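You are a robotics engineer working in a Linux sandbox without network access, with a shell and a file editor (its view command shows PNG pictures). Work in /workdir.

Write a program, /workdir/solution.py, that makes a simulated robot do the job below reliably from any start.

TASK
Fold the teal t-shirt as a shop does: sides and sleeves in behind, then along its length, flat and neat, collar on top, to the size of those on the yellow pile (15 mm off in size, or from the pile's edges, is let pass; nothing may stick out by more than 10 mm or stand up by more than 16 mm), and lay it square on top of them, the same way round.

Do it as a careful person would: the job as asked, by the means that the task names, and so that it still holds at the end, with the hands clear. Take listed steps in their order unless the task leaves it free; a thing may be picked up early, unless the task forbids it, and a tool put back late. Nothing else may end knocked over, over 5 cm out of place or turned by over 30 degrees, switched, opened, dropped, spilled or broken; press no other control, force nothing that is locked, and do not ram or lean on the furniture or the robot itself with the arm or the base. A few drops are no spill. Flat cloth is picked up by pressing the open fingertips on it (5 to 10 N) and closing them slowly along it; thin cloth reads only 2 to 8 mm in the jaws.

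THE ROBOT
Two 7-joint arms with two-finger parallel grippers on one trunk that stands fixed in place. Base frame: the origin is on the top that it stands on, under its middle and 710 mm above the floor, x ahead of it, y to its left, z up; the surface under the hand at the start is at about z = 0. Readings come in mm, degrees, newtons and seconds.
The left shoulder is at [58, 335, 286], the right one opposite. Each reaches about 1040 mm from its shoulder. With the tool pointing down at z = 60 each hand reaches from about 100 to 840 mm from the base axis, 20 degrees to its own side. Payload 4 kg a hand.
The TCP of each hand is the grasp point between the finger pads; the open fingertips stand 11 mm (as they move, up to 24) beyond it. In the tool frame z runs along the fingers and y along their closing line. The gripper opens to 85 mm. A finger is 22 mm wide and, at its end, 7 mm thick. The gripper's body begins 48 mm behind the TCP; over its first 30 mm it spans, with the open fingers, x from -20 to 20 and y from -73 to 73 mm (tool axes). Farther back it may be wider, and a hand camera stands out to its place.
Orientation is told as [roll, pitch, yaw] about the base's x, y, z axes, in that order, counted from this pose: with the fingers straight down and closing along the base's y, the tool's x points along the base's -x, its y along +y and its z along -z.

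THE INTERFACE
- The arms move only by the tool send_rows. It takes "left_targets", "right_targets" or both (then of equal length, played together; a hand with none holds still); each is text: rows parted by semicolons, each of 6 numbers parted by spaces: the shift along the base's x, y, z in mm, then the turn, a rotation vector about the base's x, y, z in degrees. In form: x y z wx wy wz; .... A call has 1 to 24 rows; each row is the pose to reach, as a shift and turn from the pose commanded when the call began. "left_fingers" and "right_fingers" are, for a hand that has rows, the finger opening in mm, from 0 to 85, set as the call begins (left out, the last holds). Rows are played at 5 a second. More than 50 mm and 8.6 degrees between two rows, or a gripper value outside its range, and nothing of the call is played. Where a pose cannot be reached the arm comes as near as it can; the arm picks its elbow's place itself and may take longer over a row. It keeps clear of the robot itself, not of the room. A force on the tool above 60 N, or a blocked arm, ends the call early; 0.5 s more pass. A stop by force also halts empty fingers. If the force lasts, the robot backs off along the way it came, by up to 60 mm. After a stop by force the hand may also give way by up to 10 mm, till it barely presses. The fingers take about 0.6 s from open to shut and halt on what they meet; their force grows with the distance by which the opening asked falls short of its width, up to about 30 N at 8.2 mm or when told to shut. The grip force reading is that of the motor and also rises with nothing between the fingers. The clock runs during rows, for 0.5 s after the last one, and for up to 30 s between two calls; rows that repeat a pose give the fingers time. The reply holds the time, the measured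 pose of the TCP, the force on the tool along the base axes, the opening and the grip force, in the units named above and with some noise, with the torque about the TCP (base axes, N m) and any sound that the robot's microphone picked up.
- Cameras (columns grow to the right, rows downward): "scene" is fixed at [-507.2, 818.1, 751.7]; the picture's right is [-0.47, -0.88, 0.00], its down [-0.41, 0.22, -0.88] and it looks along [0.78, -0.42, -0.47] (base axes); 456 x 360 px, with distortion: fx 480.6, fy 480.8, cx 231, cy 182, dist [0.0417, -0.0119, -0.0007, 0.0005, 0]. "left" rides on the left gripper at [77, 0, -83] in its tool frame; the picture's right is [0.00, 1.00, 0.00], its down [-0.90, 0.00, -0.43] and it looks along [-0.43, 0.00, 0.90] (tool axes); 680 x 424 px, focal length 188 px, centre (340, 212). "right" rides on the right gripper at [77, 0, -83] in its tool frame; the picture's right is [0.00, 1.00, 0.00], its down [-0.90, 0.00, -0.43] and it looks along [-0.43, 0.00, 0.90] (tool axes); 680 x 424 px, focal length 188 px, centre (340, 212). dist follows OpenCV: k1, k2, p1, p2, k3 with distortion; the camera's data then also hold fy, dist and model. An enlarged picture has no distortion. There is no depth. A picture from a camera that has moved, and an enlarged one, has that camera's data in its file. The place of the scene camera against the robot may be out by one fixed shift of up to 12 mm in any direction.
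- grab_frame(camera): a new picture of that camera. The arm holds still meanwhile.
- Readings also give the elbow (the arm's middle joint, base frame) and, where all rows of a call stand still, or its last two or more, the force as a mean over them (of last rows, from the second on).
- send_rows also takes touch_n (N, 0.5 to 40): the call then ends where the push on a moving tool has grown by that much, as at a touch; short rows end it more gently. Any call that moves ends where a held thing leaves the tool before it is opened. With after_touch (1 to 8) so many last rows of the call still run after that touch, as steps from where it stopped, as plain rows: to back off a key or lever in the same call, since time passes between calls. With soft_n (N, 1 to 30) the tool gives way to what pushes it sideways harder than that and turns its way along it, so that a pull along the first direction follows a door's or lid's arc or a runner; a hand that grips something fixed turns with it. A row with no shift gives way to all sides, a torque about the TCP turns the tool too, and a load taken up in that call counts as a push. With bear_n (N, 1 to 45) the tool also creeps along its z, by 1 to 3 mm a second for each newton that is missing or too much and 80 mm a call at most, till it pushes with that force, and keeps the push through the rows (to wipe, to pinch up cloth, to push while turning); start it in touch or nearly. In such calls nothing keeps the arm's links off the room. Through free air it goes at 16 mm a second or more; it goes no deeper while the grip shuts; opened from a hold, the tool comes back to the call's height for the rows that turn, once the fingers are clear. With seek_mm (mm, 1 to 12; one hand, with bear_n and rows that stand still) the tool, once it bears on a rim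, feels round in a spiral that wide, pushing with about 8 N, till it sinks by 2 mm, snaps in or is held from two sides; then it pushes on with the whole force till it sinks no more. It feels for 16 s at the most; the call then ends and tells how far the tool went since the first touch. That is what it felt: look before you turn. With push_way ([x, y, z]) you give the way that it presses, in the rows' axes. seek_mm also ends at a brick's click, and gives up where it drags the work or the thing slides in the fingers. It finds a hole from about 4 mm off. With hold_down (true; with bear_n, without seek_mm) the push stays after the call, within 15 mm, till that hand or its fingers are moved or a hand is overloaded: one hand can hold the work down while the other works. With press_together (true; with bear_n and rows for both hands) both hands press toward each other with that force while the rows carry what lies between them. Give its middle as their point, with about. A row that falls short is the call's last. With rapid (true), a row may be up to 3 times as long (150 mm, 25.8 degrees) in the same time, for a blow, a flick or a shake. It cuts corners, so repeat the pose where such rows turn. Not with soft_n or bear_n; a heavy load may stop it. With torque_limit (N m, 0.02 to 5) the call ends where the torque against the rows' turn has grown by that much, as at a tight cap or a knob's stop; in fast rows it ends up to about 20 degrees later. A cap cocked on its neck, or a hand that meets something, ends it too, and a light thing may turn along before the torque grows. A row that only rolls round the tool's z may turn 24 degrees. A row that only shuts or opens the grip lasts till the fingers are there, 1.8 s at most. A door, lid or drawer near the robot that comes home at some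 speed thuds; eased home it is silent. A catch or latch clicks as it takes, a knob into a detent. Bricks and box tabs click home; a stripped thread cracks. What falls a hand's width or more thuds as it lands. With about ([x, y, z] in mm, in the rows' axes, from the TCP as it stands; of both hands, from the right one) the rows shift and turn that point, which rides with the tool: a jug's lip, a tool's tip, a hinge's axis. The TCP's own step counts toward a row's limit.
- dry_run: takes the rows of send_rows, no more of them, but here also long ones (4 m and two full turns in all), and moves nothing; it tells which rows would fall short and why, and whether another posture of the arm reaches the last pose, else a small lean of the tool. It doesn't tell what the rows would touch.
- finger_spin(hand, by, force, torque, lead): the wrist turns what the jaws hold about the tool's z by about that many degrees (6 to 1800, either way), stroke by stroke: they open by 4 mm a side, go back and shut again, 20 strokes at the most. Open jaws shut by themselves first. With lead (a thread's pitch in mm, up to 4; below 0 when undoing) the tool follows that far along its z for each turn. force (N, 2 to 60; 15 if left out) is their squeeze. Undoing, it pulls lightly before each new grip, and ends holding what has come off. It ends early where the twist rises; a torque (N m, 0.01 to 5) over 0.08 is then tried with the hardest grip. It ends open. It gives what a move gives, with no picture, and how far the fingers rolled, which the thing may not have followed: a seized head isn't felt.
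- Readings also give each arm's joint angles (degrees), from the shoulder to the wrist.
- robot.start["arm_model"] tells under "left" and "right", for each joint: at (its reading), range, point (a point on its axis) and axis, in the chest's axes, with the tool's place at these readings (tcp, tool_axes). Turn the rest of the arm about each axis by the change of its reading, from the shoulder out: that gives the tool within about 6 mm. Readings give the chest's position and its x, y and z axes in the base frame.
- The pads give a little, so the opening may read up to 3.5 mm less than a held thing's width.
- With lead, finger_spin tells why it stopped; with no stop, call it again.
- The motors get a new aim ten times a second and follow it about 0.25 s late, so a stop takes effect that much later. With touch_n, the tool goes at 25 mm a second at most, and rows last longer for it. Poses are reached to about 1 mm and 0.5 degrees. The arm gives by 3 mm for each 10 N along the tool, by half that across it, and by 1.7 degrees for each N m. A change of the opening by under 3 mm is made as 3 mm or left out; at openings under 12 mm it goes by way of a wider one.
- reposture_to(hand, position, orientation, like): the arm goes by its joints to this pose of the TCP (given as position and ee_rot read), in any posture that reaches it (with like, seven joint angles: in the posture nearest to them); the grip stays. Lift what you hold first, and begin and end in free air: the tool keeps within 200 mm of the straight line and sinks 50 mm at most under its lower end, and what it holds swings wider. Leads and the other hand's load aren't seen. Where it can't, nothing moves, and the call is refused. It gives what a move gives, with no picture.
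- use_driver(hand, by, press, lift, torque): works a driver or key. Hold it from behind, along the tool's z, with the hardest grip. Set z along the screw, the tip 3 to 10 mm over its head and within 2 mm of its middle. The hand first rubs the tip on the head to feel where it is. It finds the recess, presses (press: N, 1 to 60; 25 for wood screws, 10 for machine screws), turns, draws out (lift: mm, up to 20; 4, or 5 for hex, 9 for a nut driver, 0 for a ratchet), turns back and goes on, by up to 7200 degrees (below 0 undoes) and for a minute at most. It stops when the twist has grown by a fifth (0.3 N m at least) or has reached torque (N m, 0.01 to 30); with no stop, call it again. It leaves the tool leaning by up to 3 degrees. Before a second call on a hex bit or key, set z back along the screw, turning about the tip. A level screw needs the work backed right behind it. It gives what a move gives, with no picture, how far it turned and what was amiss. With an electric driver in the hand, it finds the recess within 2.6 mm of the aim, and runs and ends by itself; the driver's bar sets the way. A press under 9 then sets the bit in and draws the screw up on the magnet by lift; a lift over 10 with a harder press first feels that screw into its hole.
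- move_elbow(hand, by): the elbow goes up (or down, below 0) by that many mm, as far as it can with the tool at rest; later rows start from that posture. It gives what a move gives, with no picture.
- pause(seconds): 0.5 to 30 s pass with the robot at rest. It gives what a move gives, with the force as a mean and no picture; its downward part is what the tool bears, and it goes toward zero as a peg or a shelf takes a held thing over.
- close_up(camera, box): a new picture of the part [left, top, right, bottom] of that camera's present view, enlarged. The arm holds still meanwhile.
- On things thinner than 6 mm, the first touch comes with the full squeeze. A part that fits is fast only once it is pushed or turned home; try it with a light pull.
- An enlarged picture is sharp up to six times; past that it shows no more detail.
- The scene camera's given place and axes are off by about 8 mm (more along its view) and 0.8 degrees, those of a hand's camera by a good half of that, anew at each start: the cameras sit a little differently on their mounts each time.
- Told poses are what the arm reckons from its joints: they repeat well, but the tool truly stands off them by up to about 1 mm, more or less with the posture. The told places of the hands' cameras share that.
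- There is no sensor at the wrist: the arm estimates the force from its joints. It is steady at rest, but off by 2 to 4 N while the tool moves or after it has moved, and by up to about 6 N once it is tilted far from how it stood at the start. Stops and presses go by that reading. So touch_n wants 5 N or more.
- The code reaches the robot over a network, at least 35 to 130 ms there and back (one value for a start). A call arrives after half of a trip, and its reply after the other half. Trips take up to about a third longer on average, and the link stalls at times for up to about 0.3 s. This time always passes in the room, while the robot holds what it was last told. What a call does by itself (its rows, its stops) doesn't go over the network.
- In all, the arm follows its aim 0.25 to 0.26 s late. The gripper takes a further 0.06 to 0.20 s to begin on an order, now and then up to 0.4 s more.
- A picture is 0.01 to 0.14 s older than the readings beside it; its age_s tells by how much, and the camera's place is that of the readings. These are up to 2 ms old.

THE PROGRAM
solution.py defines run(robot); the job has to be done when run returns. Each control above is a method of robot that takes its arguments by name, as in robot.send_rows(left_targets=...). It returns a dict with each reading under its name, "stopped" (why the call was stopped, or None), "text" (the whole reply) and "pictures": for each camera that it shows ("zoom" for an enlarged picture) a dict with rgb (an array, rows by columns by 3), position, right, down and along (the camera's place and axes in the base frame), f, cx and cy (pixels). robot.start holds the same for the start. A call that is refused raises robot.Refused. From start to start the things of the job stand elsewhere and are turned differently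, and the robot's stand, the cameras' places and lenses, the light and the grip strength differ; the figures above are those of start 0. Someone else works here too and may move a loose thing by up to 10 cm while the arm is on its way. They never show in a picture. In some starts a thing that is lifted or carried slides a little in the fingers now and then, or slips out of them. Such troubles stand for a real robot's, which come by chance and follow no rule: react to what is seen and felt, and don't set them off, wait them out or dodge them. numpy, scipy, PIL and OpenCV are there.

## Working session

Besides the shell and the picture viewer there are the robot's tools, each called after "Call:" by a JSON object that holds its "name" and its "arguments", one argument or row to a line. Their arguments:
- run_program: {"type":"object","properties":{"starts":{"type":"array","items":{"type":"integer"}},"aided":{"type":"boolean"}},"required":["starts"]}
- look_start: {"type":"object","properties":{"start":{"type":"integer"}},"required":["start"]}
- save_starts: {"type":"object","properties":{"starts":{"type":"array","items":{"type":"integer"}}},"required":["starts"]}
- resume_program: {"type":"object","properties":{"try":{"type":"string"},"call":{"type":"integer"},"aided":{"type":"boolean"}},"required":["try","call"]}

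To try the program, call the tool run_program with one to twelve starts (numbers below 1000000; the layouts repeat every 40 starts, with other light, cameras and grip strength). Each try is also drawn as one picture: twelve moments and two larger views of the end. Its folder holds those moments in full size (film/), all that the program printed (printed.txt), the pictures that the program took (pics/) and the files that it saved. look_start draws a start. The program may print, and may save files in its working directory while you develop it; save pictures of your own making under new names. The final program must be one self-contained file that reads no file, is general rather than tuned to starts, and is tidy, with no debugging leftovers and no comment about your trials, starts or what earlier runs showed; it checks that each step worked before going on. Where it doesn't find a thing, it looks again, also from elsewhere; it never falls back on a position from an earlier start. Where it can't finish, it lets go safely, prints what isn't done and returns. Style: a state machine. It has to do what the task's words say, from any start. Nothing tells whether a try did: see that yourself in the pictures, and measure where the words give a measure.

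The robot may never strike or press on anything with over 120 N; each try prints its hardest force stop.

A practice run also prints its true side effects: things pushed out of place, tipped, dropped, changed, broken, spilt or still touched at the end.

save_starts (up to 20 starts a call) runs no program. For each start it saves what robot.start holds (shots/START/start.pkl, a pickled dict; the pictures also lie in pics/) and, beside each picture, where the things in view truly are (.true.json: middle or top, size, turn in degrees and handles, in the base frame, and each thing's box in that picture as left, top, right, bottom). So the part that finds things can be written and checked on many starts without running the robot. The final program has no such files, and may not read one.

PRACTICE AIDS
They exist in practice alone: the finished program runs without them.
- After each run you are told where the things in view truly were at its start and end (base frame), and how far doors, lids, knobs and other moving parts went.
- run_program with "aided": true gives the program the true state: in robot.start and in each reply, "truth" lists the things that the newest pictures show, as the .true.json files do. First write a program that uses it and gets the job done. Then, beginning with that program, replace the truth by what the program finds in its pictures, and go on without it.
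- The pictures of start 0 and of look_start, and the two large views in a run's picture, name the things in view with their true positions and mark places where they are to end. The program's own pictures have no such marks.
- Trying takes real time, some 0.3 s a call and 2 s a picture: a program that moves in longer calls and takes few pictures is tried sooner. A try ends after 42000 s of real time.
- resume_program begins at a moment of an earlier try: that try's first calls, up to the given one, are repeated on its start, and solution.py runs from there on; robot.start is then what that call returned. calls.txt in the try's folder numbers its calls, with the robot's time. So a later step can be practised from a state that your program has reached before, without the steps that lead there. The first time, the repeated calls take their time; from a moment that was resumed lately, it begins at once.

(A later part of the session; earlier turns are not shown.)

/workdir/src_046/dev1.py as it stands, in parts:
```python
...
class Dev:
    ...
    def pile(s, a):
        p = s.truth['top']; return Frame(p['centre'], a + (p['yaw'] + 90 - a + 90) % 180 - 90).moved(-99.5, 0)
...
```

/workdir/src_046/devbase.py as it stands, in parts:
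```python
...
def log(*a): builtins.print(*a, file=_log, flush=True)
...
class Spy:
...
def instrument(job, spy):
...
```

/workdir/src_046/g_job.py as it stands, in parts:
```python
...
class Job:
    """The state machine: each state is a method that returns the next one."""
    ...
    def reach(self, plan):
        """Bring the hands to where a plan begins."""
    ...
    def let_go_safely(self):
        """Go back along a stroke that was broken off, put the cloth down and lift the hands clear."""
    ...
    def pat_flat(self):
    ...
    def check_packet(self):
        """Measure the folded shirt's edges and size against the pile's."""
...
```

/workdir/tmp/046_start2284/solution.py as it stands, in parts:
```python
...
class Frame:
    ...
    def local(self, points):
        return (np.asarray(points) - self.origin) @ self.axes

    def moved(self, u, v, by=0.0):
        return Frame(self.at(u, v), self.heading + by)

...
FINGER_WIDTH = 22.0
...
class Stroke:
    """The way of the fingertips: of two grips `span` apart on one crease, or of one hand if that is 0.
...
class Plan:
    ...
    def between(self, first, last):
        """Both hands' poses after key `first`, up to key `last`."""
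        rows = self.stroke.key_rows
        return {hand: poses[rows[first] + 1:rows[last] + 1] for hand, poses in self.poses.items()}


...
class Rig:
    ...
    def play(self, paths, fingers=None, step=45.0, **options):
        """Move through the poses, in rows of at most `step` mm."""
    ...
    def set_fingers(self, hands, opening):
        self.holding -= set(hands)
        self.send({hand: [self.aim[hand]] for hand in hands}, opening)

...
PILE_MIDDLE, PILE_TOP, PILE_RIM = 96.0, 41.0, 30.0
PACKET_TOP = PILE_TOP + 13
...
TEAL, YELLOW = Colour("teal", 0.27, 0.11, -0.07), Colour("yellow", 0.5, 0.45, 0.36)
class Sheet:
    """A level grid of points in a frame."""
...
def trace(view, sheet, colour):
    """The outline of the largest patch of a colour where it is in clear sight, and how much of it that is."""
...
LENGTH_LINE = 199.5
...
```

Call:
{"name": "run_program", "arguments": {
  "starts": [2284]
}}

```text
start 2284: the program ran to its end; ended at 238 s after 91 calls; force stops 0; side effects: none; picture: runs/047_start2284/film.png
truly, at the start (base frame, mm): teal t-shirt middle [380.0, 262.0, 2.0], its own corners (two of the hem, then the upper outer ends) [[167.0, 401.0, 2.0], [184.0, 100.0, 3.0], [494.0, 38.0, 3.0], [467.0, 498.0, 3.0]], the middle of its top edge [560.0, 272.0, 2.0], 100% lying open; yellow shampoo bar box middle [330.0, -93.0, 15.0], turned -93.0 degrees; green curl butter jar middle [240.0, -100.0, 21.0], turned -97.0 degrees; purple scalp oil box middle [410.0, -160.0, 17.0], turned -88.0 degrees; silver edge balm tin middle [310.0, -185.0, 14.0], turned -81.0 degrees; folded yellow t-shirt middle [226.0, 637.0, 30.0], turned -106.0 degrees; pink hair mask jar middle [220.0, -185.0, 21.0], turned -86.0 degrees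; window handle middle [799.0, 356.0, 367.0], turned to 0.0 degrees (shut 0.0, open 90.0)
truly, at the end (base frame, mm): teal t-shirt middle [215.0, 636.0, 52.0], its own corners (two of the hem, then the upper outer ends) [[313.0, 624.0, 56.0], [291.0, 578.0, 50.0], [270.0, 663.0, 50.0], [225.0, 576.0, 54.0]], the middle of its top edge [306.0, 611.0, 55.0], 27% lying open; folded yellow t-shirt middle [226.0, 637.0, 30.0], turned -106.0 degrees; folded yellow t-shirt middle [218.0, 643.0, 10.0], turned -109.0 degrees; window handle middle [799.0, 356.0, 367.0], turned to 0.0 degrees (shut 0.0, open 90.0)
truly, parts that move: window handle turns from 0 (shut) to 90 (open) degrees: 0 at the start, 0 to 0 on the way, 0 at the end
The teal shirt lies folded on the yellow pile, within 7 mm of its outline.
```

```bash
cd /workdir; grep -l "def resume_job" src/*.py; grep -h -A22 "def resume_job" src/*.py | head -40; tail -8 runs/044_start2162/calls.txt | cut -c1-200; tail -8 runs/046_start2313/calls.txt | cut -c1-150; cat v2.py; cat src/e_eyes.py
```

```text
src/dev3.py
src/dev5.py
def resume_job(robot, run_dir):
    if True:
        first = pickle.load(open('/workdir/shots/%d/start.pkl' % (START % 40), 'rb'))
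        class R: pass
        r0 = R(); r0.start = first; r0.Refused = robot.Refused
        spy = Spy(r0); job = Job(spy); spy.r = robot; spy.note(robot.start)
        spy.last = job.rig.reading = robot.pause(seconds=0.5); job.rig.aim = {h: job.rig.pose(h) for h in HANDS}
    last = [pickle.load(open(f, 'rb')) for f in sorted(glob.glob('/workdir/runs/%s/v*.pkl' % run_dir))][-1]
    job.eyes.corrections[last['hand']] = last['corr']
    job.pile, job.shirt = Frame(*last['pile']), Frame(*last['shirt'])
    job.known['shirt'] = job.shirt.at(*SHIRT.T), 130
    job.known['pile'] = corners(job.pile.moved(95, 0), (-95, -95), (95, 95), 0), 150
    instrument(job, spy)
    return job, spy
def zoom(job, view, cam, points):
    px = view.project(points)[0]; size = view.rgb.shape[1::-1]
    job.rig.robot.close_up(cam, [int(x) for x in (*np.maximum(px.min(0) - 10, 0), *np.minimum(px.max(0) + 10, size))])
def snap(job, tag, frame, z=PILE_TOP + 15, length=200, stereo=False):
    job.rig.robot.tag = tag; log('SNAP', tag)
    pts = corners(frame, (-25, -120), (length + 25, 120), z)
    view, hand, _ = job.look(pts, hands=list(job.eyes.corrections)[:1]); zoom(job, view, hand, pts)
    if stereo:
        job.rig.shift([hand], view.axes[:, 0] * [-70, -70, 0]); zoom(job, job.eyes.take(hand), hand, pts)
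--
def resume_job(robot, run_dir):
    first = pickle.load(open('/workdir/shots/%d/start.pkl' % (START % 40), 'rb'))
    class R: pass
    r0 = R(); r0.start = first; r0.Refused = robot.Refused
    spy = Spy(r0); job = Job(spy); spy.r = robot; spy.note(robot.start)
    spy.last = job.rig.reading = robot.pause(seconds=0.5); job.rig.aim = {h: job.rig.pose(h) for h in HANDS}
    recs = [pickle.load(open(f, 'rb')) for f in sorted(glob.glob('/workdir/runs/%s/v*.pkl' % run_dir))]
    for r in recs:
        if np.any(r['corr']): job.eyes.corrections[r['hand']] = r['corr']
    job.pile, job.shirt = Frame(*recs[-1]['pile']), Frame(*recs[-1]['shirt'])
    job.known['shirt'] = job.shirt.at(*SHIRT.T), 130
    job.known['pile'] = job.pile.box(PILE_LOW, PILE_HIGH), 150
    line = [l for l in open('/workdir/runs/%s/log.txt' % run_dir) if l.startswith('plan fold_onto') and 'left' in l and 'right' in l][-1]
    job.style, job.numbers = ast.literal_eval(line[line.index('{'):line.index('}') + 1]), np.array(ast.literal_eval(line[line.rindex('['):]), float)
    instrument(job, spy)
    return job, spy
86 236.1 s send_rows
87 236.9 s send_rows
88 238.1 s send_rows
89 239.3 s send_rows
90 240.3 s send_rows
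91 246.6 s reposture_to
92 246.7 s grab_frame
93 246.8 s close_up
100 320.7 s reposture_to
101 332.1 s reposture_to
102 334.0 s send_rows
103 346.7 s send_rows
104 348.3 s send_rows
105 350.6 s reposture_to
106 353.6 s reposture_to
107 353.6 s grab_frame
import sys,glob,pickle,cv2,numpy as np
from mont import mont
from vw import rect
from scipy.spatial.transform import Rotation
def fix(r):
    p=dict(r['pic']);A=np.array([p[n] for n in('right','down','along')]).T;c=r['corr']
    p['position']=np.array(p['position'])+A@c[:3];A=A@Rotation.from_rotvec(c[3:],degrees=True).as_matrix()
    p['right'],p['down'],p['along']=A.T;return p
def load(d,tag): return [pickle.load(open(f,'rb')) for f in sorted(glob.glob(d+'/v*_%s.pkl'%tag))]
def teal(r): return [t for t in r['truth'] or [] if t['name'].startswith('teal')][0]
if __name__=='__main__':
  ims=[];res=.85
  for a in sys.argv[2:]:
    for d in sorted(glob.glob('runs/'+a)):
        name=d.split('/')[1].replace('_start',':')
        for f in sorted(glob.glob(d+'/v*z.pkl')):
            tag=f.split('/')[-1][4:-5];r=pickle.load(open(f,'rb'))
            if r['hand']=='scene':
                im=r['pic']['rgb'][:,:,::-1];s=330/max(im.shape[:2]);im=cv2.resize(im,None,fx=s,fy=s,interpolation=cv2.INTER_AREA)
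            else:
                if tag==globals().get('last') and d==lastd: last=None;continue
                last,lastd=tag,d;t=teal(r)
                if tag in('end','check_packet'):
                    o,h=r['pile'];im=rect(fix(r),o,h,-40,240,-135,135,res,52);cv2.rectangle(im,(int(45/res),int(44/res)),(int(225/res),int(243/res)),(0,0,255),1)
                else:
                    dd=np.array(t['neck'])-t['centre'];h=np.degrees(np.arctan2(dd[1],dd[0]));im=rect(fix(r),t['centre'],h,-140,140,-135,135,res,15);cv2.rectangle(im,(int(45/res),int(40/res)),(int(225/res),int(240/res)),(0,0,255),1)
                tag+=' top %.0f'%t['top_z']
            im=np.ascontiguousarray(im);cv2.putText(im,name+' '+tag,(5,15),0,.45,(0,0,255),1);ims.append(im)
  cv2.imwrite('tmp/m.png',mont(ims,int(sys.argv[1])))


# ---------------------------------------------------------------- pointing the hand cameras

class Eyes:
    """Takes pictures with the hand cameras from places where nothing is in the way."""

    def __init__(self, rig):
        self.rig, self.random = rig, np.random.default_rng(1)
        self.mount, self.lens, self.corrections = {}, {}, {}
        for hand in HANDS:
            picture, (position, axes) = rig.robot.start["pictures"][hand], rig.pose(hand)
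            self.mount[hand] = ((np.array(picture["position"]) - position) @ axes,
                                axes.T @ np.array([picture[name] for name in ("right", "down", "along")]).T)
            self.lens[hand] = picture["f"], np.array([picture["cx"], picture["cy"]]), picture["rgb"].shape[1]

    def viewpoint(self, hand, points, room, unlike=()):
        """Joints that bring all `points` into the hand's picture, and what that view costs."""
        chain, (offset, camera), (focal, centre, width) = self.rig.chains[hand], self.mount[hand], self.lens[hand]
        middle = points.mean(0)
        mean, spread = np.array([0, 0, 380, 0, 0, 0, 0.0]), np.array([110, 110, 90, 150, 18, 18, 12.0])
        numbers = self.random.normal(mean, spread, (900, 7))
        for shrink in (0.35, 0.15, 0.06, 0.0):
            axes = tool_axes(*numbers[:, 3:6].T)
            eye = middle + numbers[:, :3]
            joints = chain.posture(eye - axes @ offset, axes, numbers[:, 6])
            limbs, tcp = chain.limbs(joints)
            rays = (points - eye[:, None]) @ axes @ camera
            pixels = centre + focal * rays[..., :2] / np.maximum(rays[..., 2:], 1)
            outside = short_of(pixels, 12).sum(-1) + short_of([width - 12, CLEAR_ROWS], pixels).sum(-1)
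            sight = np.stack(np.broadcast_arrays(eye[:, None], points), -2)
            hidden = short_of(segment_gaps(sight, limbs[:, :3]) - LIMB_RADII[:3], 5).max(-1).mean(-1)
            crowded = short_of(self.rig.chains[other_hand(hand)].clearance(limbs), 150)
            alike = sum(1 + np.cos(np.radians(numbers[:, 3] - yaw)) for yaw in unlike)
            cost = (2 * arm_trouble(chain, joints, limbs, room) + np.linalg.norm(tcp + axes @ offset - eye, axis=1)
                    + short_of(tcp[:, 2], 170) + 0.6 * outside.mean(-1) + 0.1 * outside.max(-1) + hidden
                    + 0.3 * crowded + 4 * alike + 0.02 * numbers[:, 2] + 0.04 * np.hypot(*numbers[:, :2].T)
                    + 0.005 * np.abs(joints - self.rig.joints(hand)).sum(1))
            best = np.argsort(cost)[:6]
            chosen = numbers[best]
            numbers = np.vstack([chosen, self.random.normal(np.repeat(chosen, 50, 0), shrink * spread)])
        return dict(hand=hand, joints=joints[best[0]], cost=cost[best[0]], yaw=chosen[0, 3],
                    limbs=limbs[best[0]], sight=sight[best[0]])

    def face(self, points, room, hands, unlike, favour):
        """Move the better placed camera over `points`; a calibrated one may cost `favour` more."""
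        options = []
        for tries in ((0,), (0, 4), (4, 4)):
            views = [self.viewpoint(hand, points, room, unlike) for hand in hands]
            for view in views:
                view["cost"] += favour * (view["hand"] not in self.corrections)
            for view in sorted(views, key=lambda view: view["cost"]):
                goals = self.rig.aside(view["hand"], view["limbs"][None], room, view["sight"])
                moves, trouble = self.rig.route({view["hand"]: view["joints"], **goals}, room, tries)
                options.append((view["cost"] + 6 * trouble, view, moves, trouble))
                if trouble < SLIGHT_TROUBLE:
                    break
            _, view, moves, trouble = min(options, key=lambda option: option[0])
            if options[-1][-1] < SLIGHT_TROUBLE and view["hand"] in self.corrections or trouble < 1:
                break
        self.rig.travel(moves, trouble)
        return view["hand"], view["yaw"]

    def read(self, camera, picture):
        if camera not in HANDS:
            return View(picture)
        focal, centre, _ = self.lens[camera]
        return View(picture, self.corrections.get(camera, np.zeros(6)), (CLEAR_ROWS + 8 - centre[1]) / focal)

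    def take(self, camera):
        return self.read(camera, self.rig.robot.grab_frame(camera=camera)["pictures"][camera])
```

```bash
cd /workdir; cat tips.py | head -30; grep -n "def tool_axes" -A12 src/a_geometry.py src/b_arms.py; grep -n "def moved" -A6 src/a_geometry.py; grep -n "class Room" -A40 src/b_arms.py
```

```text
import sys,glob,re,ast
from v2 import load
exec(open('solution.py').read())
for a in sys.argv[1:]:
  for d in sorted(glob.glob('runs/'+a)):
    L=open(d+'/log.txt').read().split('\n');r=load(d,'fold_onto_pile')[-1];pile,shirt=Frame(*r['pile']),Frame(*r['shirt'])
    i0=max(i for i,l in enumerate(L) if l.startswith('STATE fold_onto'));i1=min(i for i,l in enumerate(L) if i>i0 and l.startswith('STATE'));print(d);k=0
    for i in range(i0,i1):
        if L[i].startswith(('rows','shut')):
            k+=L[i].startswith('shut') or k>0;out=[]
            for l in L[i+1:i+3]:
                p,e,F=[np.array(ast.literal_eval(x)) for x in re.findall(r'\[.*?\]',l)[:3]];A=Rotation.from_euler('xyz',e,degrees=True).as_matrix()@TOOL_DOWN
                fr=shirt if k<3 else pile;out.append('%s z%s F%s'%(fr.local(p+24*A[:,2]).round().astype(int),(A[:,2]@fr.axes).round(2)[:2],F.round().astype(int)))
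            if k: print('  ',L[i][:14],*out)
src/a_geometry.py:35:def tool_axes(heading, roll=0.0, pitch=0.0, flip=0):
src/a_geometry.py-36-    """Tool axes for jaws that close across `heading`.
src/a_geometry.py-37-
src/a_geometry.py-38-    The hand rolls about the heading, pitches about its closing line, and `flip`
src/a_geometry.py-39-    puts its camera on the other side.
src/a_geometry.py-40-    """
src/a_geometry.py-41-    return (turn(UP, heading) @ turn(X_AXIS, roll) @ turn(Y_AXIS, pitch)
src/a_geometry.py-42-            @ turn(UP, 180.0 * flip) @ TOOL_DOWN)
src/a_geometry.py-43-
src/a_geometry.py-44-
src/a_geometry.py-45-def wrap(degrees):
src/a_geometry.py-46-    return (degrees + 180.0) % 360.0 - 180.0
src/a_geometry.py-47-
75:    def moved(self, u, v, by=0.0):
76-        return Frame(self.at(u, v), self.heading + by)
77-
78-    def box(self, low, high, z=0.0):
79-        """The corners and the middle of a level rectangle."""
80-        return self.at(*np.array([*itertools.product(*zip(low, high)), np.add(low, high) / 2]).T, z)
81-
79:class Room:
80-    """The space that the arms keep to: over the work and round their own feet."""
81-
82-    def __init__(self, chains, things=()):
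83-        ring = turn(UP, np.arange(0, 360, 30)) @ X_AXIS
84-        self.feet = [chain.foot for chain in chains.values()]
85-        spots = [foot + 190 * ring for foot in self.feet]
86-        spots += [point + margin * ring for points, margin in things for point in points]
87-        self.walls = ConvexHull(np.concatenate(spots)[:, :2]).equations
88-
89-    def depth(self, points):
90-        return -(points[..., :2] @ self.walls[:, :2].T + self.walls[:, 2]).max(-1)
91-
92-
93-def arm_trouble(chain, joints, limbs, room):
94-    """How far postures break the margins to the joint limits, the table, the room and the post."""
95-    slack = np.minimum(joints - chain.limits[:, 0], chain.limits[:, 1] - joints)
96-    low = limbs[..., 1:7, :, 2].min(-1) - LIMB_RADII[1:7]
97-    inside = room.depth(limbs[..., 1:, :, :]).min(-1) - LIMB_RADII[1:]
98-    post = segment_gaps(limbs[..., 1:, :, :], POST) - LIMB_RADII[1:, None] - POST_RADII
99-    own = segment_gaps(limbs[..., 3:, :, :], limbs[..., :2, :, :]) - LIMB_RADII[3:, None] - LIMB_RADII[:2]
100-    return (2 * short_of(slack, np.array([6, 6, 6, 4, 6, 6, 6])).sum(-1) + 2 * short_of(joints[..., 3], 22)
101-            + short_of(low.min(-1), 20) + 0.5 * short_of(inside.min(-1), 0)
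102-            + short_of(post.min((-1, -2)), 22) + short_of(own.min((-1, -2)), 18))
103-
104-
105-def gap_between(left, right):
106-    return (segment_gaps(left, right) - LIMB_RADII[:, None] - LIMB_RADII).min((-1, -2))
```

```bash
cd /workdir; cat > src/dev10.py <<'E'
MOST_SETBACKS = 3
GRIP_TURN = (-1.5, 1.5)[VAR % 2]
DEPTH = (83, 75)[VAR // 2 % 2]
FIRST_LINE, SECOND_LINE = np.array([69.5, 73.0]), np.array([80.0, 82.0])
STRIP_WIDTHS, LENGTH_SPANS = (153.0, 161.0), (76.0, 70.0)
_ls = length_stroke
def length_stroke(strip, *a):
    return _ls(strip.moved(LENGTH_LINE, 0, -GRIP_TURN).moved(-LENGTH_LINE, 0), *a)
def tuck_stroke(pile, side, u, start, depth):
    contact = pile.moved(u, 0, -90 * side)
    keys = [(start, PILE_TOP + 90), (start, 38), (depth, 38), (depth + 14, 40), (start, PILE_TOP + 90)]
    return Stroke(0, [(contact.moved(-w - FINGER_WIDTH / 2, 0), z, 0, 0) for w, z in keys], reach=21)
def run(robot):
    spy = Spy(robot); job = Job(spy); instrument(job, spy); log('VARIANT', GRIP_TURN, DEPTH)
    job.may_slide = False
    job.run()
    if not job.laid: return
    try:
        outline, _ = trace(job.views[-1], Sheet(job.pile, (-150, -250), (350, 250), PACKET_TOP, 1), TEAL)
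        P = job.pile.local(outline)[:, :2]; done = 0
        for side in (1, -1):
            u, v = P[np.argmax(side * P[:, 1])]
            if abs(v) < 87: continue
            u = np.clip(u - 10, 40, 142); log('TUCK', side, u, v); spy.tag = 'tuck'
            plan = job.planner.plan(tuck_stroke(job.pile, side, u, abs(v) + 12, DEPTH), job.room)
            job.reach(plan); job.rig.set_fingers(plan.poses, 42)
            job.rig.play(plan.between(0, 1)); job.rig.play(plan.between(1, 2), step=10)
            job.rig.play(plan.between(2, 4), 42); job.rig.set_fingers(plan.poses, 85); job.plan = None; done += 1
        if done:
            job.check_packet(); job.pat_flat(); job.check_packet()
    except Setback as e: log('FAILED', e); job.let_go_safely()
E
./build.sh g_job.py devbase.py dev10.py; sed -i 's/abs(v) < 87/abs(v) < 70/' solution.py; timeout 500 ./mall.sh 1 12; tail -n 16 tmp/o1.txt tmp/o12.txt | cut -c1-150; ./build.sh g_job.py devbase.py dev10.py
```

```text
==> tmp/o1.txt <==
STATE check_packet
  trace seen 1.00 packet [0, -9, 0, -9]
STATE return_pile
Not done: the folded shirt is 18 mm off the pile's outline.
  trace seen 1.00
TUCK 1 142.0 80.99999999999997
plan tuck trouble 0.0 cost 0.0 {'left': (0, 0)} [0, 0, 0, 0, 0, 0, 0, 0, 0, 0, 0, 0, 0, 0]
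TUCK -1 142.0 -81.00000000000001
plan tuck trouble 0.0 cost 0.0 {'right': (0, 1)} [0, 0, 0, 0, 0, 0, 0, 0, 0, 0, 0, 0, 0, 0]
STATE check_packet
  trace seen 1.00 packet [0, -10, 0, -10]
STATE pat_flat
plan pat_flat trouble 0.0 cost 1.7 {'left': (0, 1)} [-1, 26, 0, 0, -1, 0, -3, 0, 0, -1, -1, 0, 1, 0]
STATE check_packet
  trace seen 1.00 packet [1, -10, 0, -10]
1 cpu 56 t 236 repostures 29 bad 0 []

==> tmp/o12.txt <==
  trace seen 1.00 packet [0, -10, 1, -9]
STATE return_pile
Not done: the folded shirt is 19 mm off the pile's outline.
  trace seen 1.00
TUCK 1 142.0 81.00000000000004
plan tuck trouble 0.0 cost 0.0 {'left': (0, 0)} [0, 0, 0, 0, 0, 0, 0, 0, 0, 0, 0, 0, 0, 0]
TUCK -1 142.0 -80.00000000000003
plan tuck trouble 0.0 cost 0.0 {'left': (0, 0)} [0, 0, 0, 0, 0, 0, 0, 0, 0, 0, 0, 0, 0, 0]
  route n 1 trouble 2.7
STATE check_packet
  trace seen 1.00 packet [0, -9, 1, -10]
STATE pat_flat
plan pat_flat trouble 0.0 cost 0.0 {'left': (0, 0)} [0, 0, 0, 0, 0, 0, 0, 0, 0, 0, 0, 0, 0, 0]
STATE check_packet
  trace seen 1.00 packet [-1, -9, 1, -10]
12 cpu 55 t 206 repostures 23 bad 0 []
```

Call:
{"name": "run_program", "arguments": {
  "starts": [2321,2328,2330,2362,2369,2372,2405,2418,2427,2451,2459,2465],
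  "aided": true
}}

```text
start 2321: the program ran to its end; ended at 312 s after 140 calls; force stops 0; side effects: none; picture: runs/048_start2321/film.png
truly, at the start (base frame, mm): teal t-shirt middle [319.0, -3.0, 2.0], its own corners (two of the hem, then the upper outer ends) [[118.0, 153.0, 2.0], [109.0, -148.0, 3.0], [413.0, -236.0, 3.0], [427.0, 224.0, 3.0]], the middle of its top edge [499.0, -9.0, 2.0], 100% lying open; folded yellow t-shirt middle [266.0, 372.0, 30.0], turned -114.0 degrees; folded yellow t-shirt middle [258.0, 378.0, 10.0], turned -116.0 degrees; yellow shampoo bar box middle [330.0, -343.0, 15.0], turned -93.0 degrees; green curl butter jar middle [240.0, -350.0, 21.0], turned -97.0 degrees
truly, at the end (base frame, mm): teal t-shirt middle [255.0, 370.0, 52.0], its own corners (two of the hem, then the upper outer ends) [[361.0, 380.0, 55.0], [330.0, 310.0, 50.0], [313.0, 391.0, 50.0], [257.0, 307.0, 54.0]], the middle of its top edge [341.0, 330.0, 48.0], 27% lying open; folded yellow t-shirt middle [259.0, 364.0, 30.0], turned -117.0 degrees; folded yellow t-shirt middle [258.0, 378.0, 10.0], turned -116.0 degrees
truly, parts that move: window handle turns from 0 (shut) to 90 (open) degrees: 0 at the start, 0 to 0 on the way, 0 at the end; window sash turns from 0 (shut) to 80 (open) degrees: 0 at the start, 0 to 0 on the way, 0 at the end
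The teal shirt lies folded on the yellow pile, within 11 mm of its outline.

start 2328: the program ran to its end; ended at 343 s after 145 calls; force stops 0; side effects: none; picture: runs/048_start2328/film.png
truly, at the start (base frame, mm): teal t-shirt middle [330.0, -10.0, 2.0], its own corners (two of the hem, then the upper outer ends) [[115.0, 126.0, 2.0], [136.0, -174.0, 3.0], [447.0, -233.0, 3.0], [415.0, 227.0, 3.0]], the middle of its top edge [510.0, 3.0, 2.0], 100% lying open; folded yellow t-shirt middle [262.0, 332.0, 30.0], turned -77.0 degrees; folded yellow t-shirt middle [255.0, 339.0, 10.0], turned -79.0 degrees; yellow shampoo bar box middle [280.0, -393.0, 15.0], turned -93.0 degrees; purple scalp oil box middle [360.0, -460.0, 17.0], turned -88.0 degrees; green curl butter jar middle [190.0, -400.0, 21.0], turned -97.0 degrees; silver edge balm tin middle [260.0, -485.0, 14.0], turned -81.0 degrees
truly, at the end (base frame, mm): teal t-shirt middle [239.0, 338.0, 51.0], its own corners (two of the hem, then the upper outer ends) [[318.0, 405.0, 53.0], [330.0, 350.0, 47.0], [287.0, 382.0, 46.0], [281.0, 292.0, 56.0]], the middle of its top edge [337.0, 352.0, 49.0], 28% lying open; folded yellow t-shirt middle [248.0, 339.0, 30.0], turned -75.0 degrees; folded yellow t-shirt middle [254.0, 339.0, 10.0], turned -79.0 degrees
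truly, parts that move: window handle turns from 0 (shut) to 90 (open) degrees: 0 at the start, 0 to 0 on the way, 0 at the end
The teal shirt lies folded on the yellow pile, within 9 mm of its outline.

start 2330: the program ran to its end; ended at 303 s after 143 calls; force stops 0; side effects: none; picture: runs/048_start2330/film.png
truly, at the start (base frame, mm): teal t-shirt middle [384.0, -20.0, 2.0], its own corners (two of the hem, then the upper outer ends) [[180.0, 132.0, 2.0], [178.0, -169.0, 3.0], [484.0, -251.0, 3.0], [486.0, 210.0, 3.0]], the middle of its top edge [564.0, -21.0, 2.0], 100% lying open; folded yellow t-shirt middle [273.0, 399.0, 30.0], turned -85.0 degrees; folded yellow t-shirt middle [267.0, 405.0, 10.0], turned -88.0 degrees; yellow shampoo bar box middle [330.0, -343.0, 15.0], turned -93.0 degrees; purple scalp oil box middle [410.0, -410.0, 17.0], turned -88.0 degrees; green curl butter jar middle [240.0, -350.0, 21.0], turned -97.0 degrees
truly, at the end (base frame, mm): teal t-shirt middle [256.0, 403.0, 51.0], its own corners (two of the hem, then the upper outer ends) [[344.0, 464.0, 56.0], [358.0, 391.0, 49.0], [311.0, 441.0, 49.0], [294.0, 357.0, 57.0]], the middle of its top edge [347.0, 415.0, 48.0], 28% lying open; folded yellow t-shirt middle [262.0, 407.0, 30.0], turned -82.0 degrees; folded yellow t-shirt middle [267.0, 405.0, 10.0], turned -88.0 degrees
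truly, parts that move: window handle turns from 0 (shut) to 90 (open) degrees: 0 at the start, 0 to 0 on the way, 0 at the end
The teal shirt lies folded on the yellow pile, within 9 mm of its outline.

start 2362: the program ran to its end; ended at 319 s after 136 calls; force stops 0; side effects: none; picture: runs/048_start2362/film.png
truly, at the start (base frame, mm): teal t-shirt middle [380.0, 240.0, 2.0], its own corners (two of the hem, then the upper outer ends) [[165.0, 376.0, 2.0], [186.0, 76.0, 3.0], [497.0, 17.0, 3.0], [465.0, 477.0, 3.0]], the middle of its top edge [560.0, 253.0, 2.0], 100% lying open; yellow shampoo bar box middle [330.0, -143.0, 15.0], turned -93.0 degrees; folded yellow t-shirt middle [192.0, 534.0, 30.0], turned -88.0 degrees; green curl butter jar middle [240.0, -150.0, 21.0], turned -97.0 degrees; folded yellow t-shirt middle [186.0, 539.0, 10.0], turned -91.0 degrees; purple scalp oil box middle [410.0, -210.0, 17.0], turned -88.0 degrees; silver edge balm tin middle [310.0, -235.0, 14.0], turned -81.0 degrees; pink hair mask jar middle [220.0, -235.0, 21.0], turned -86.0 degrees
truly, at the end (base frame, mm): teal t-shirt middle [181.0, 521.0, 52.0], its own corners (two of the hem, then the upper outer ends) [[276.0, 539.0, 55.0], [272.0, 484.0, 49.0], [235.0, 562.0, 50.0], [211.0, 471.0, 54.0]], the middle of its top edge [276.0, 527.0, 55.0], 27% lying open; folded yellow t-shirt middle [188.0, 522.0, 30.0], turned -91.0 degrees; folded yellow t-shirt middle [186.0, 538.0, 10.0], turned -91.0 degrees; window handle middle [799.0, 306.0, 367.0], turned to 0.0 degrees (shut 0.0, open 90.0)
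truly, parts that move: window handle turns from 0 (shut) to 90 (open) degrees: 0 at the start, 0 to 0 on the way, 0 at the end
The teal shirt lies folded on the yellow pile, within 5 mm of its outline.

start 2369: the program ran to its end; ended at 313 s after 137 calls; force stops 0; side effects: none; picture: runs/048_start2369/film.png
truly, at the start (base frame, mm): teal t-shirt middle [326.0, 94.0, 2.0], its own corners (two of the hem, then the upper outer ends) [[98.0, 208.0, 2.0], [149.0, -89.0, 2.0], [464.0, -116.0, 3.0], [387.0, 338.0, 3.0]], the middle of its top edge [503.0, 124.0, 2.0], 100% lying open; window handle middle [749.0, 206.0, 367.0], turned to 0.0 degrees (shut 0.0, open 90.0); folded yellow t-shirt middle [261.0, 485.0, 30.0], turned -100.0 degrees; yellow shampoo bar box middle [280.0, -243.0, 15.0], turned -93.0 degrees; folded yellow t-shirt middle [254.0, 491.0, 10.0], turned -103.0 degrees; green curl butter jar middle [190.0, -250.0, 21.0], turned -97.0 degrees; purple scalp oil box middle [360.0, -310.0, 17.0], turned -88.0 degrees
truly, at the end (base frame, mm): teal t-shirt middle [252.0, 473.0, 52.0], its own corners (two of the hem, then the upper outer ends) [[350.0, 475.0, 56.0], [338.0, 424.0, 49.0], [297.0, 496.0, 49.0], [270.0, 418.0, 55.0]], the middle of its top edge [345.0, 464.0, 55.0], 27% lying open; folded yellow t-shirt middle [254.0, 473.0, 30.0], turned -103.0 degrees; folded yellow t-shirt middle [253.0, 490.0, 10.0], turned -103.0 degrees
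truly, parts that move: window handle turns from 0 (shut) to 90 (open) degrees: 0 at the start, 0 to 0 on the way, 0 at the end; brown carton left bottom flap turns from 90 (shut) to 0 (open) degrees: 0 at the start, 0 to 0 on the way, 0 at the end
The teal shirt lies folded on the yellow pile, within 9 mm of its outline.

start 2372: the program ran to its end; ended at 331 s after 138 calls; force stops 0; side effects: none; picture: runs/048_start2372/film.png
truly, at the start (base frame, mm): teal t-shirt middle [240.0, -80.0, 2.0], its own corners (two of the hem, then the upper outer ends) [[376.0, 135.0, 2.0], [76.0, 114.0, 3.0], [18.0, -197.0, 3.0], [477.0, -164.0, 3.0]], the middle of its top edge [253.0, -259.0, 2.0], 100% lying open; window handle middle [307.0, -498.0, 367.0], turned to 0.0 degrees (shut 0.0, open 90.0); folded yellow t-shirt middle [515.0, 86.0, 30.0], turned -165.0 degrees; folded yellow t-shirt middle [522.0, 93.0, 10.0], turned -167.0 degrees
truly, at the end (base frame, mm): teal t-shirt middle [527.0, 100.0, 50.0], its own corners (two of the hem, then the upper outer ends) [[596.0, 17.0, 48.0], [523.0, 1.0, 51.0], [552.0, 58.0, 45.0], [500.0, 53.0, 54.0]], the middle of its top edge [546.0, 7.0, 49.0], 29% lying open; folded yellow t-shirt middle [528.0, 94.0, 30.0], turned -167.0 degrees; folded yellow t-shirt middle [545.0, 101.0, 10.0], turned -166.0 degrees
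truly, parts that move: window handle turns from 0 (shut) to 90 (open) degrees: 0 at the start, 0 to 0 on the way, 0 at the end
The teal shirt lies folded on the yellow pile, within 11 mm of its outline.

start 2405: the program ran to its end; ended at 292 s after 137 calls; force stops 0; side effects: none; picture: runs/048_start2405/film.png
truly, at the start (base frame, mm): teal t-shirt middle [391.0, 97.0, 2.0], its own corners (two of the hem, then the upper outer ends) [[164.0, 212.0, 2.0], [213.0, -85.0, 3.0], [528.0, -114.0, 3.0], [453.0, 340.0, 3.0]], the middle of its top edge [569.0, 126.0, 2.0], 100% lying open; folded yellow t-shirt middle [237.0, 488.0, 30.0], turned -103.0 degrees; folded yellow t-shirt middle [230.0, 493.0, 10.0], turned -105.0 degrees; yellow shampoo bar box middle [330.0, -243.0, 15.0], turned -93.0 degrees; green curl butter jar middle [240.0, -250.0, 21.0], turned -97.0 degrees; purple scalp oil box middle [410.0, -310.0, 17.0], turned -88.0 degrees
truly, at the end (base frame, mm): teal t-shirt middle [234.0, 485.0, 52.0], its own corners (two of the hem, then the upper outer ends) [[334.0, 496.0, 52.0], [312.0, 449.0, 51.0], [294.0, 510.0, 52.0], [256.0, 425.0, 54.0]], the middle of its top edge [327.0, 458.0, 48.0], 27% lying open; folded yellow t-shirt middle [237.0, 488.0, 30.0], turned -103.0 degrees; folded yellow t-shirt middle [230.0, 493.0, 10.0], turned -105.0 degrees
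truly, parts that move: window handle turns from 0 (shut) to 90 (open) degrees: 0 at the start, 0 to 0 on the way, 0 at the end
The teal shirt lies folded on the yellow pile, within 10 mm of its outline.

start 2418: the program ran to its end; ended at 297 s after 144 calls; force stops 0; side effects: none; picture: runs/048_start2418/film.png
truly, at the start (base frame, mm): teal t-shirt middle [513.0, 66.0, 2.0], its own corners (two of the hem, then the upper outer ends) [[346.0, -126.0, 2.0], [646.0, -151.0, 3.0], [751.0, 147.0, 3.0], [293.0, 186.0, 3.0]], the middle of its top edge [529.0, 245.0, 2.0], 100% lying open; folded yellow t-shirt middle [187.0, -63.0, 30.0], turned 20.0 degrees; green curl butter jar middle [850.0, -60.0, 21.0], turned -7.0 degrees; folded yellow t-shirt middle [181.0, -71.0, 10.0], turned 17.0 degrees; yellow shampoo bar box middle [843.0, 30.0, 15.0], turned -3.0 degrees
truly, at the end (base frame, mm): teal t-shirt middle [190.0, -71.0, 51.0], its own corners (two of the hem, then the upper outer ends) [[116.0, 2.0, 56.0], [175.0, 25.0, 51.0], [141.0, -48.0, 49.0], [232.0, -24.0, 54.0]], the middle of its top edge [165.0, 22.0, 51.0], 29% lying open; folded yellow t-shirt middle [183.0, -67.0, 30.0], turned 22.0 degrees; folded yellow t-shirt middle [181.0, -71.0, 10.0], turned 17.0 degrees
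truly, parts that move: window handle turns from 0 (shut) to 90 (open) degrees: 0 at the start, 0 to 0 on the way, 0 at the end
The teal shirt lies folded on the yellow pile, within 6 mm of its outline.

start 2427: the program ran to its end; ended at 366 s after 144 calls; force stops 0; side effects: none; picture: runs/048_start2427/film.png
truly, at the start (base frame, mm): teal t-shirt middle [395.0, 132.0, 2.0], its own corners (two of the hem, then the upper outer ends) [[195.0, 289.0, 2.0], [185.0, -12.0, 2.0], [488.0, -102.0, 3.0], [503.0, 358.0, 3.0]], the middle of its top edge [575.0, 126.0, 2.0], 100% lying open; folded yellow t-shirt middle [291.0, 528.0, 30.0], turned -97.0 degrees; folded yellow t-shirt middle [285.0, 533.0, 10.0], turned -99.0 degrees; yellow shampoo bar box middle [330.0, -193.0, 15.0], turned -93.0 degrees; green curl butter jar middle [240.0, -200.0, 21.0], turned -97.0 degrees; purple scalp oil box middle [410.0, -260.0, 17.0], turned -88.0 degrees; silver edge balm tin middle [310.0, -285.0, 14.0], turned -81.0 degrees
truly, at the end (base frame, mm): teal t-shirt middle [279.0, 528.0, 51.0], its own corners (two of the hem, then the upper outer ends) [[381.0, 560.0, 56.0], [373.0, 504.0, 54.0], [327.0, 554.0, 49.0], [300.0, 470.0, 53.0]], the middle of its top edge [372.0, 516.0, 60.0], 27% lying open; folded yellow t-shirt middle [287.0, 529.0, 30.0], turned -95.0 degrees; folded yellow t-shirt middle [285.0, 533.0, 10.0], turned -99.0 degrees
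truly, parts that move: window handle turns from 0 (shut) to 90 (open) degrees: 0 at the start, 0 to 0 on the way, 0 at the end
The teal shirt lies folded on the yellow pile, within 4 mm of its outline.

start 2451: the program ran to its end; ended at 242 s after 97 calls; force stops 0; side effects: none; picture: runs/048_start2451/film.png
truly, at the start (base frame, mm): teal t-shirt middle [319.0, -58.0, 2.0], its own corners (two of the hem, then the upper outer ends) [[112.0, 90.0, 2.0], [116.0, -211.0, 2.0], [423.0, -287.0, 3.0], [417.0, 173.0, 3.0]], the middle of its top edge [499.0, -56.0, 2.0], 100% lying open; folded yellow t-shirt middle [361.0, 340.0, 30.0], turned -78.0 degrees; folded yellow t-shirt middle [354.0, 347.0, 10.0], turned -80.0 degrees; window handle middle [749.0, 56.0, 367.0], turned to 0.0 degrees (shut 0.0, open 90.0); yellow shampoo bar box middle [280.0, -393.0, 15.0], turned -93.0 degrees; purple scalp oil box middle [360.0, -460.0, 17.0], turned -88.0 degrees
truly, at the end (base frame, mm): teal t-shirt middle [351.0, 336.0, 53.0], its own corners (two of the hem, then the upper outer ends) [[440.0, 380.0, 55.0], [433.0, 346.0, 62.0], [402.0, 348.0, 49.0], [392.0, 291.0, 54.0]], the middle of its top edge [444.0, 361.0, 61.0], 26% lying open; folded yellow t-shirt middle [361.0, 340.0, 30.0], turned -78.0 degrees; folded yellow t-shirt middle [354.0, 347.0, 10.0], turned -80.0 degrees
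truly, parts that move: window handle turns from 0 (shut) to 90 (open) degrees: 0 at the start, 0 to 0 on the way, 0 at the end
The teal shirt lies folded on the yellow pile, within 11 mm of its outline.

start 2459: the program ran to its end; ended at 330 s after 150 calls; force stops 0; side effects: none; picture: runs/048_start2459/film.png
truly, at the start (base frame, mm): teal t-shirt middle [497.0, 87.0, 2.0], its own corners (two of the hem, then the upper outer ends) [[375.0, -136.0, 2.0], [673.0, -97.0, 3.0], [712.0, 217.0, 3.0], [256.0, 157.0, 3.0]], the middle of its top edge [474.0, 265.0, 2.0], 100% lying open; folded yellow t-shirt middle [203.0, -124.0, 30.0], turned 15.0 degrees; folded yellow t-shirt middle [196.0, -132.0, 10.0], turned 12.0 degrees
truly, at the end (base frame, mm): teal t-shirt middle [207.0, -135.0, 51.0], its own corners (two of the hem, then the upper outer ends) [[153.0, -50.0, 54.0], [195.0, -42.0, 51.0], [172.0, -82.0, 47.0], [247.0, -90.0, 55.0]], the middle of its top edge [178.0, -45.0, 54.0], 28% lying open; folded yellow t-shirt middle [203.0, -127.0, 30.0], turned 15.0 degrees; folded yellow t-shirt middle [196.0, -132.0, 10.0], turned 12.0 degrees
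truly, parts that move: window sash turns from 0 (shut) to 80 (open) degrees: 0 at the start, 0 to 0 on the way, 0 at the end
The teal shirt lies folded on the yellow pile, within 8 mm of its outline.

start 2465: the program ran to its end; ended at 259 s after 97 calls; force stops 0; side effects: none; picture: runs/048_start2465/film.png
truly, at the start (base frame, mm): teal t-shirt middle [516.0, 64.0, 2.0], its own corners (two of the hem, then the upper outer ends) [[371.0, -145.0, 2.0], [672.0, -137.0, 3.0], [743.0, 171.0, 3.0], [283.0, 158.0, 3.0]], the middle of its top edge [511.0, 244.0, 2.0], 100% lying open; window handle middle [394.0, 499.0, 367.0], turned to 0.0 degrees (shut 0.0, open 90.0); folded yellow t-shirt middle [184.0, -56.0, 30.0], turned 11.0 degrees; folded yellow t-shirt middle [177.0, -63.0, 10.0], turned 8.0 degrees; window sash middle [543.0, 572.0, 680.0], turned to 0.0 degrees (shut 0.0, open 80.0)
truly, at the end (base frame, mm): teal t-shirt middle [186.0, -63.0, 52.0], its own corners (two of the hem, then the upper outer ends) [[143.0, 27.0, 55.0], [189.0, 31.0, 51.0], [172.0, -12.0, 46.0], [235.0, -27.0, 58.0]], the middle of its top edge [163.0, 28.0, 52.0], 27% lying open; folded yellow t-shirt middle [184.0, -56.0, 30.0], turned 11.0 degrees; folded yellow t-shirt middle [177.0, -63.0, 10.0], turned 8.0 degrees
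truly, parts that move: window handle turns from 0 (shut) to 90 (open) degrees: 0 at the start, 0 to 0 on the way, 0 at the end; window sash turns from 0 (shut) to 80 (open) degrees: 0 at the start, 0 to 0 on the way, 0 at the end
The teal shirt lies folded on the yellow pile, within 6 mm of its outline.
```

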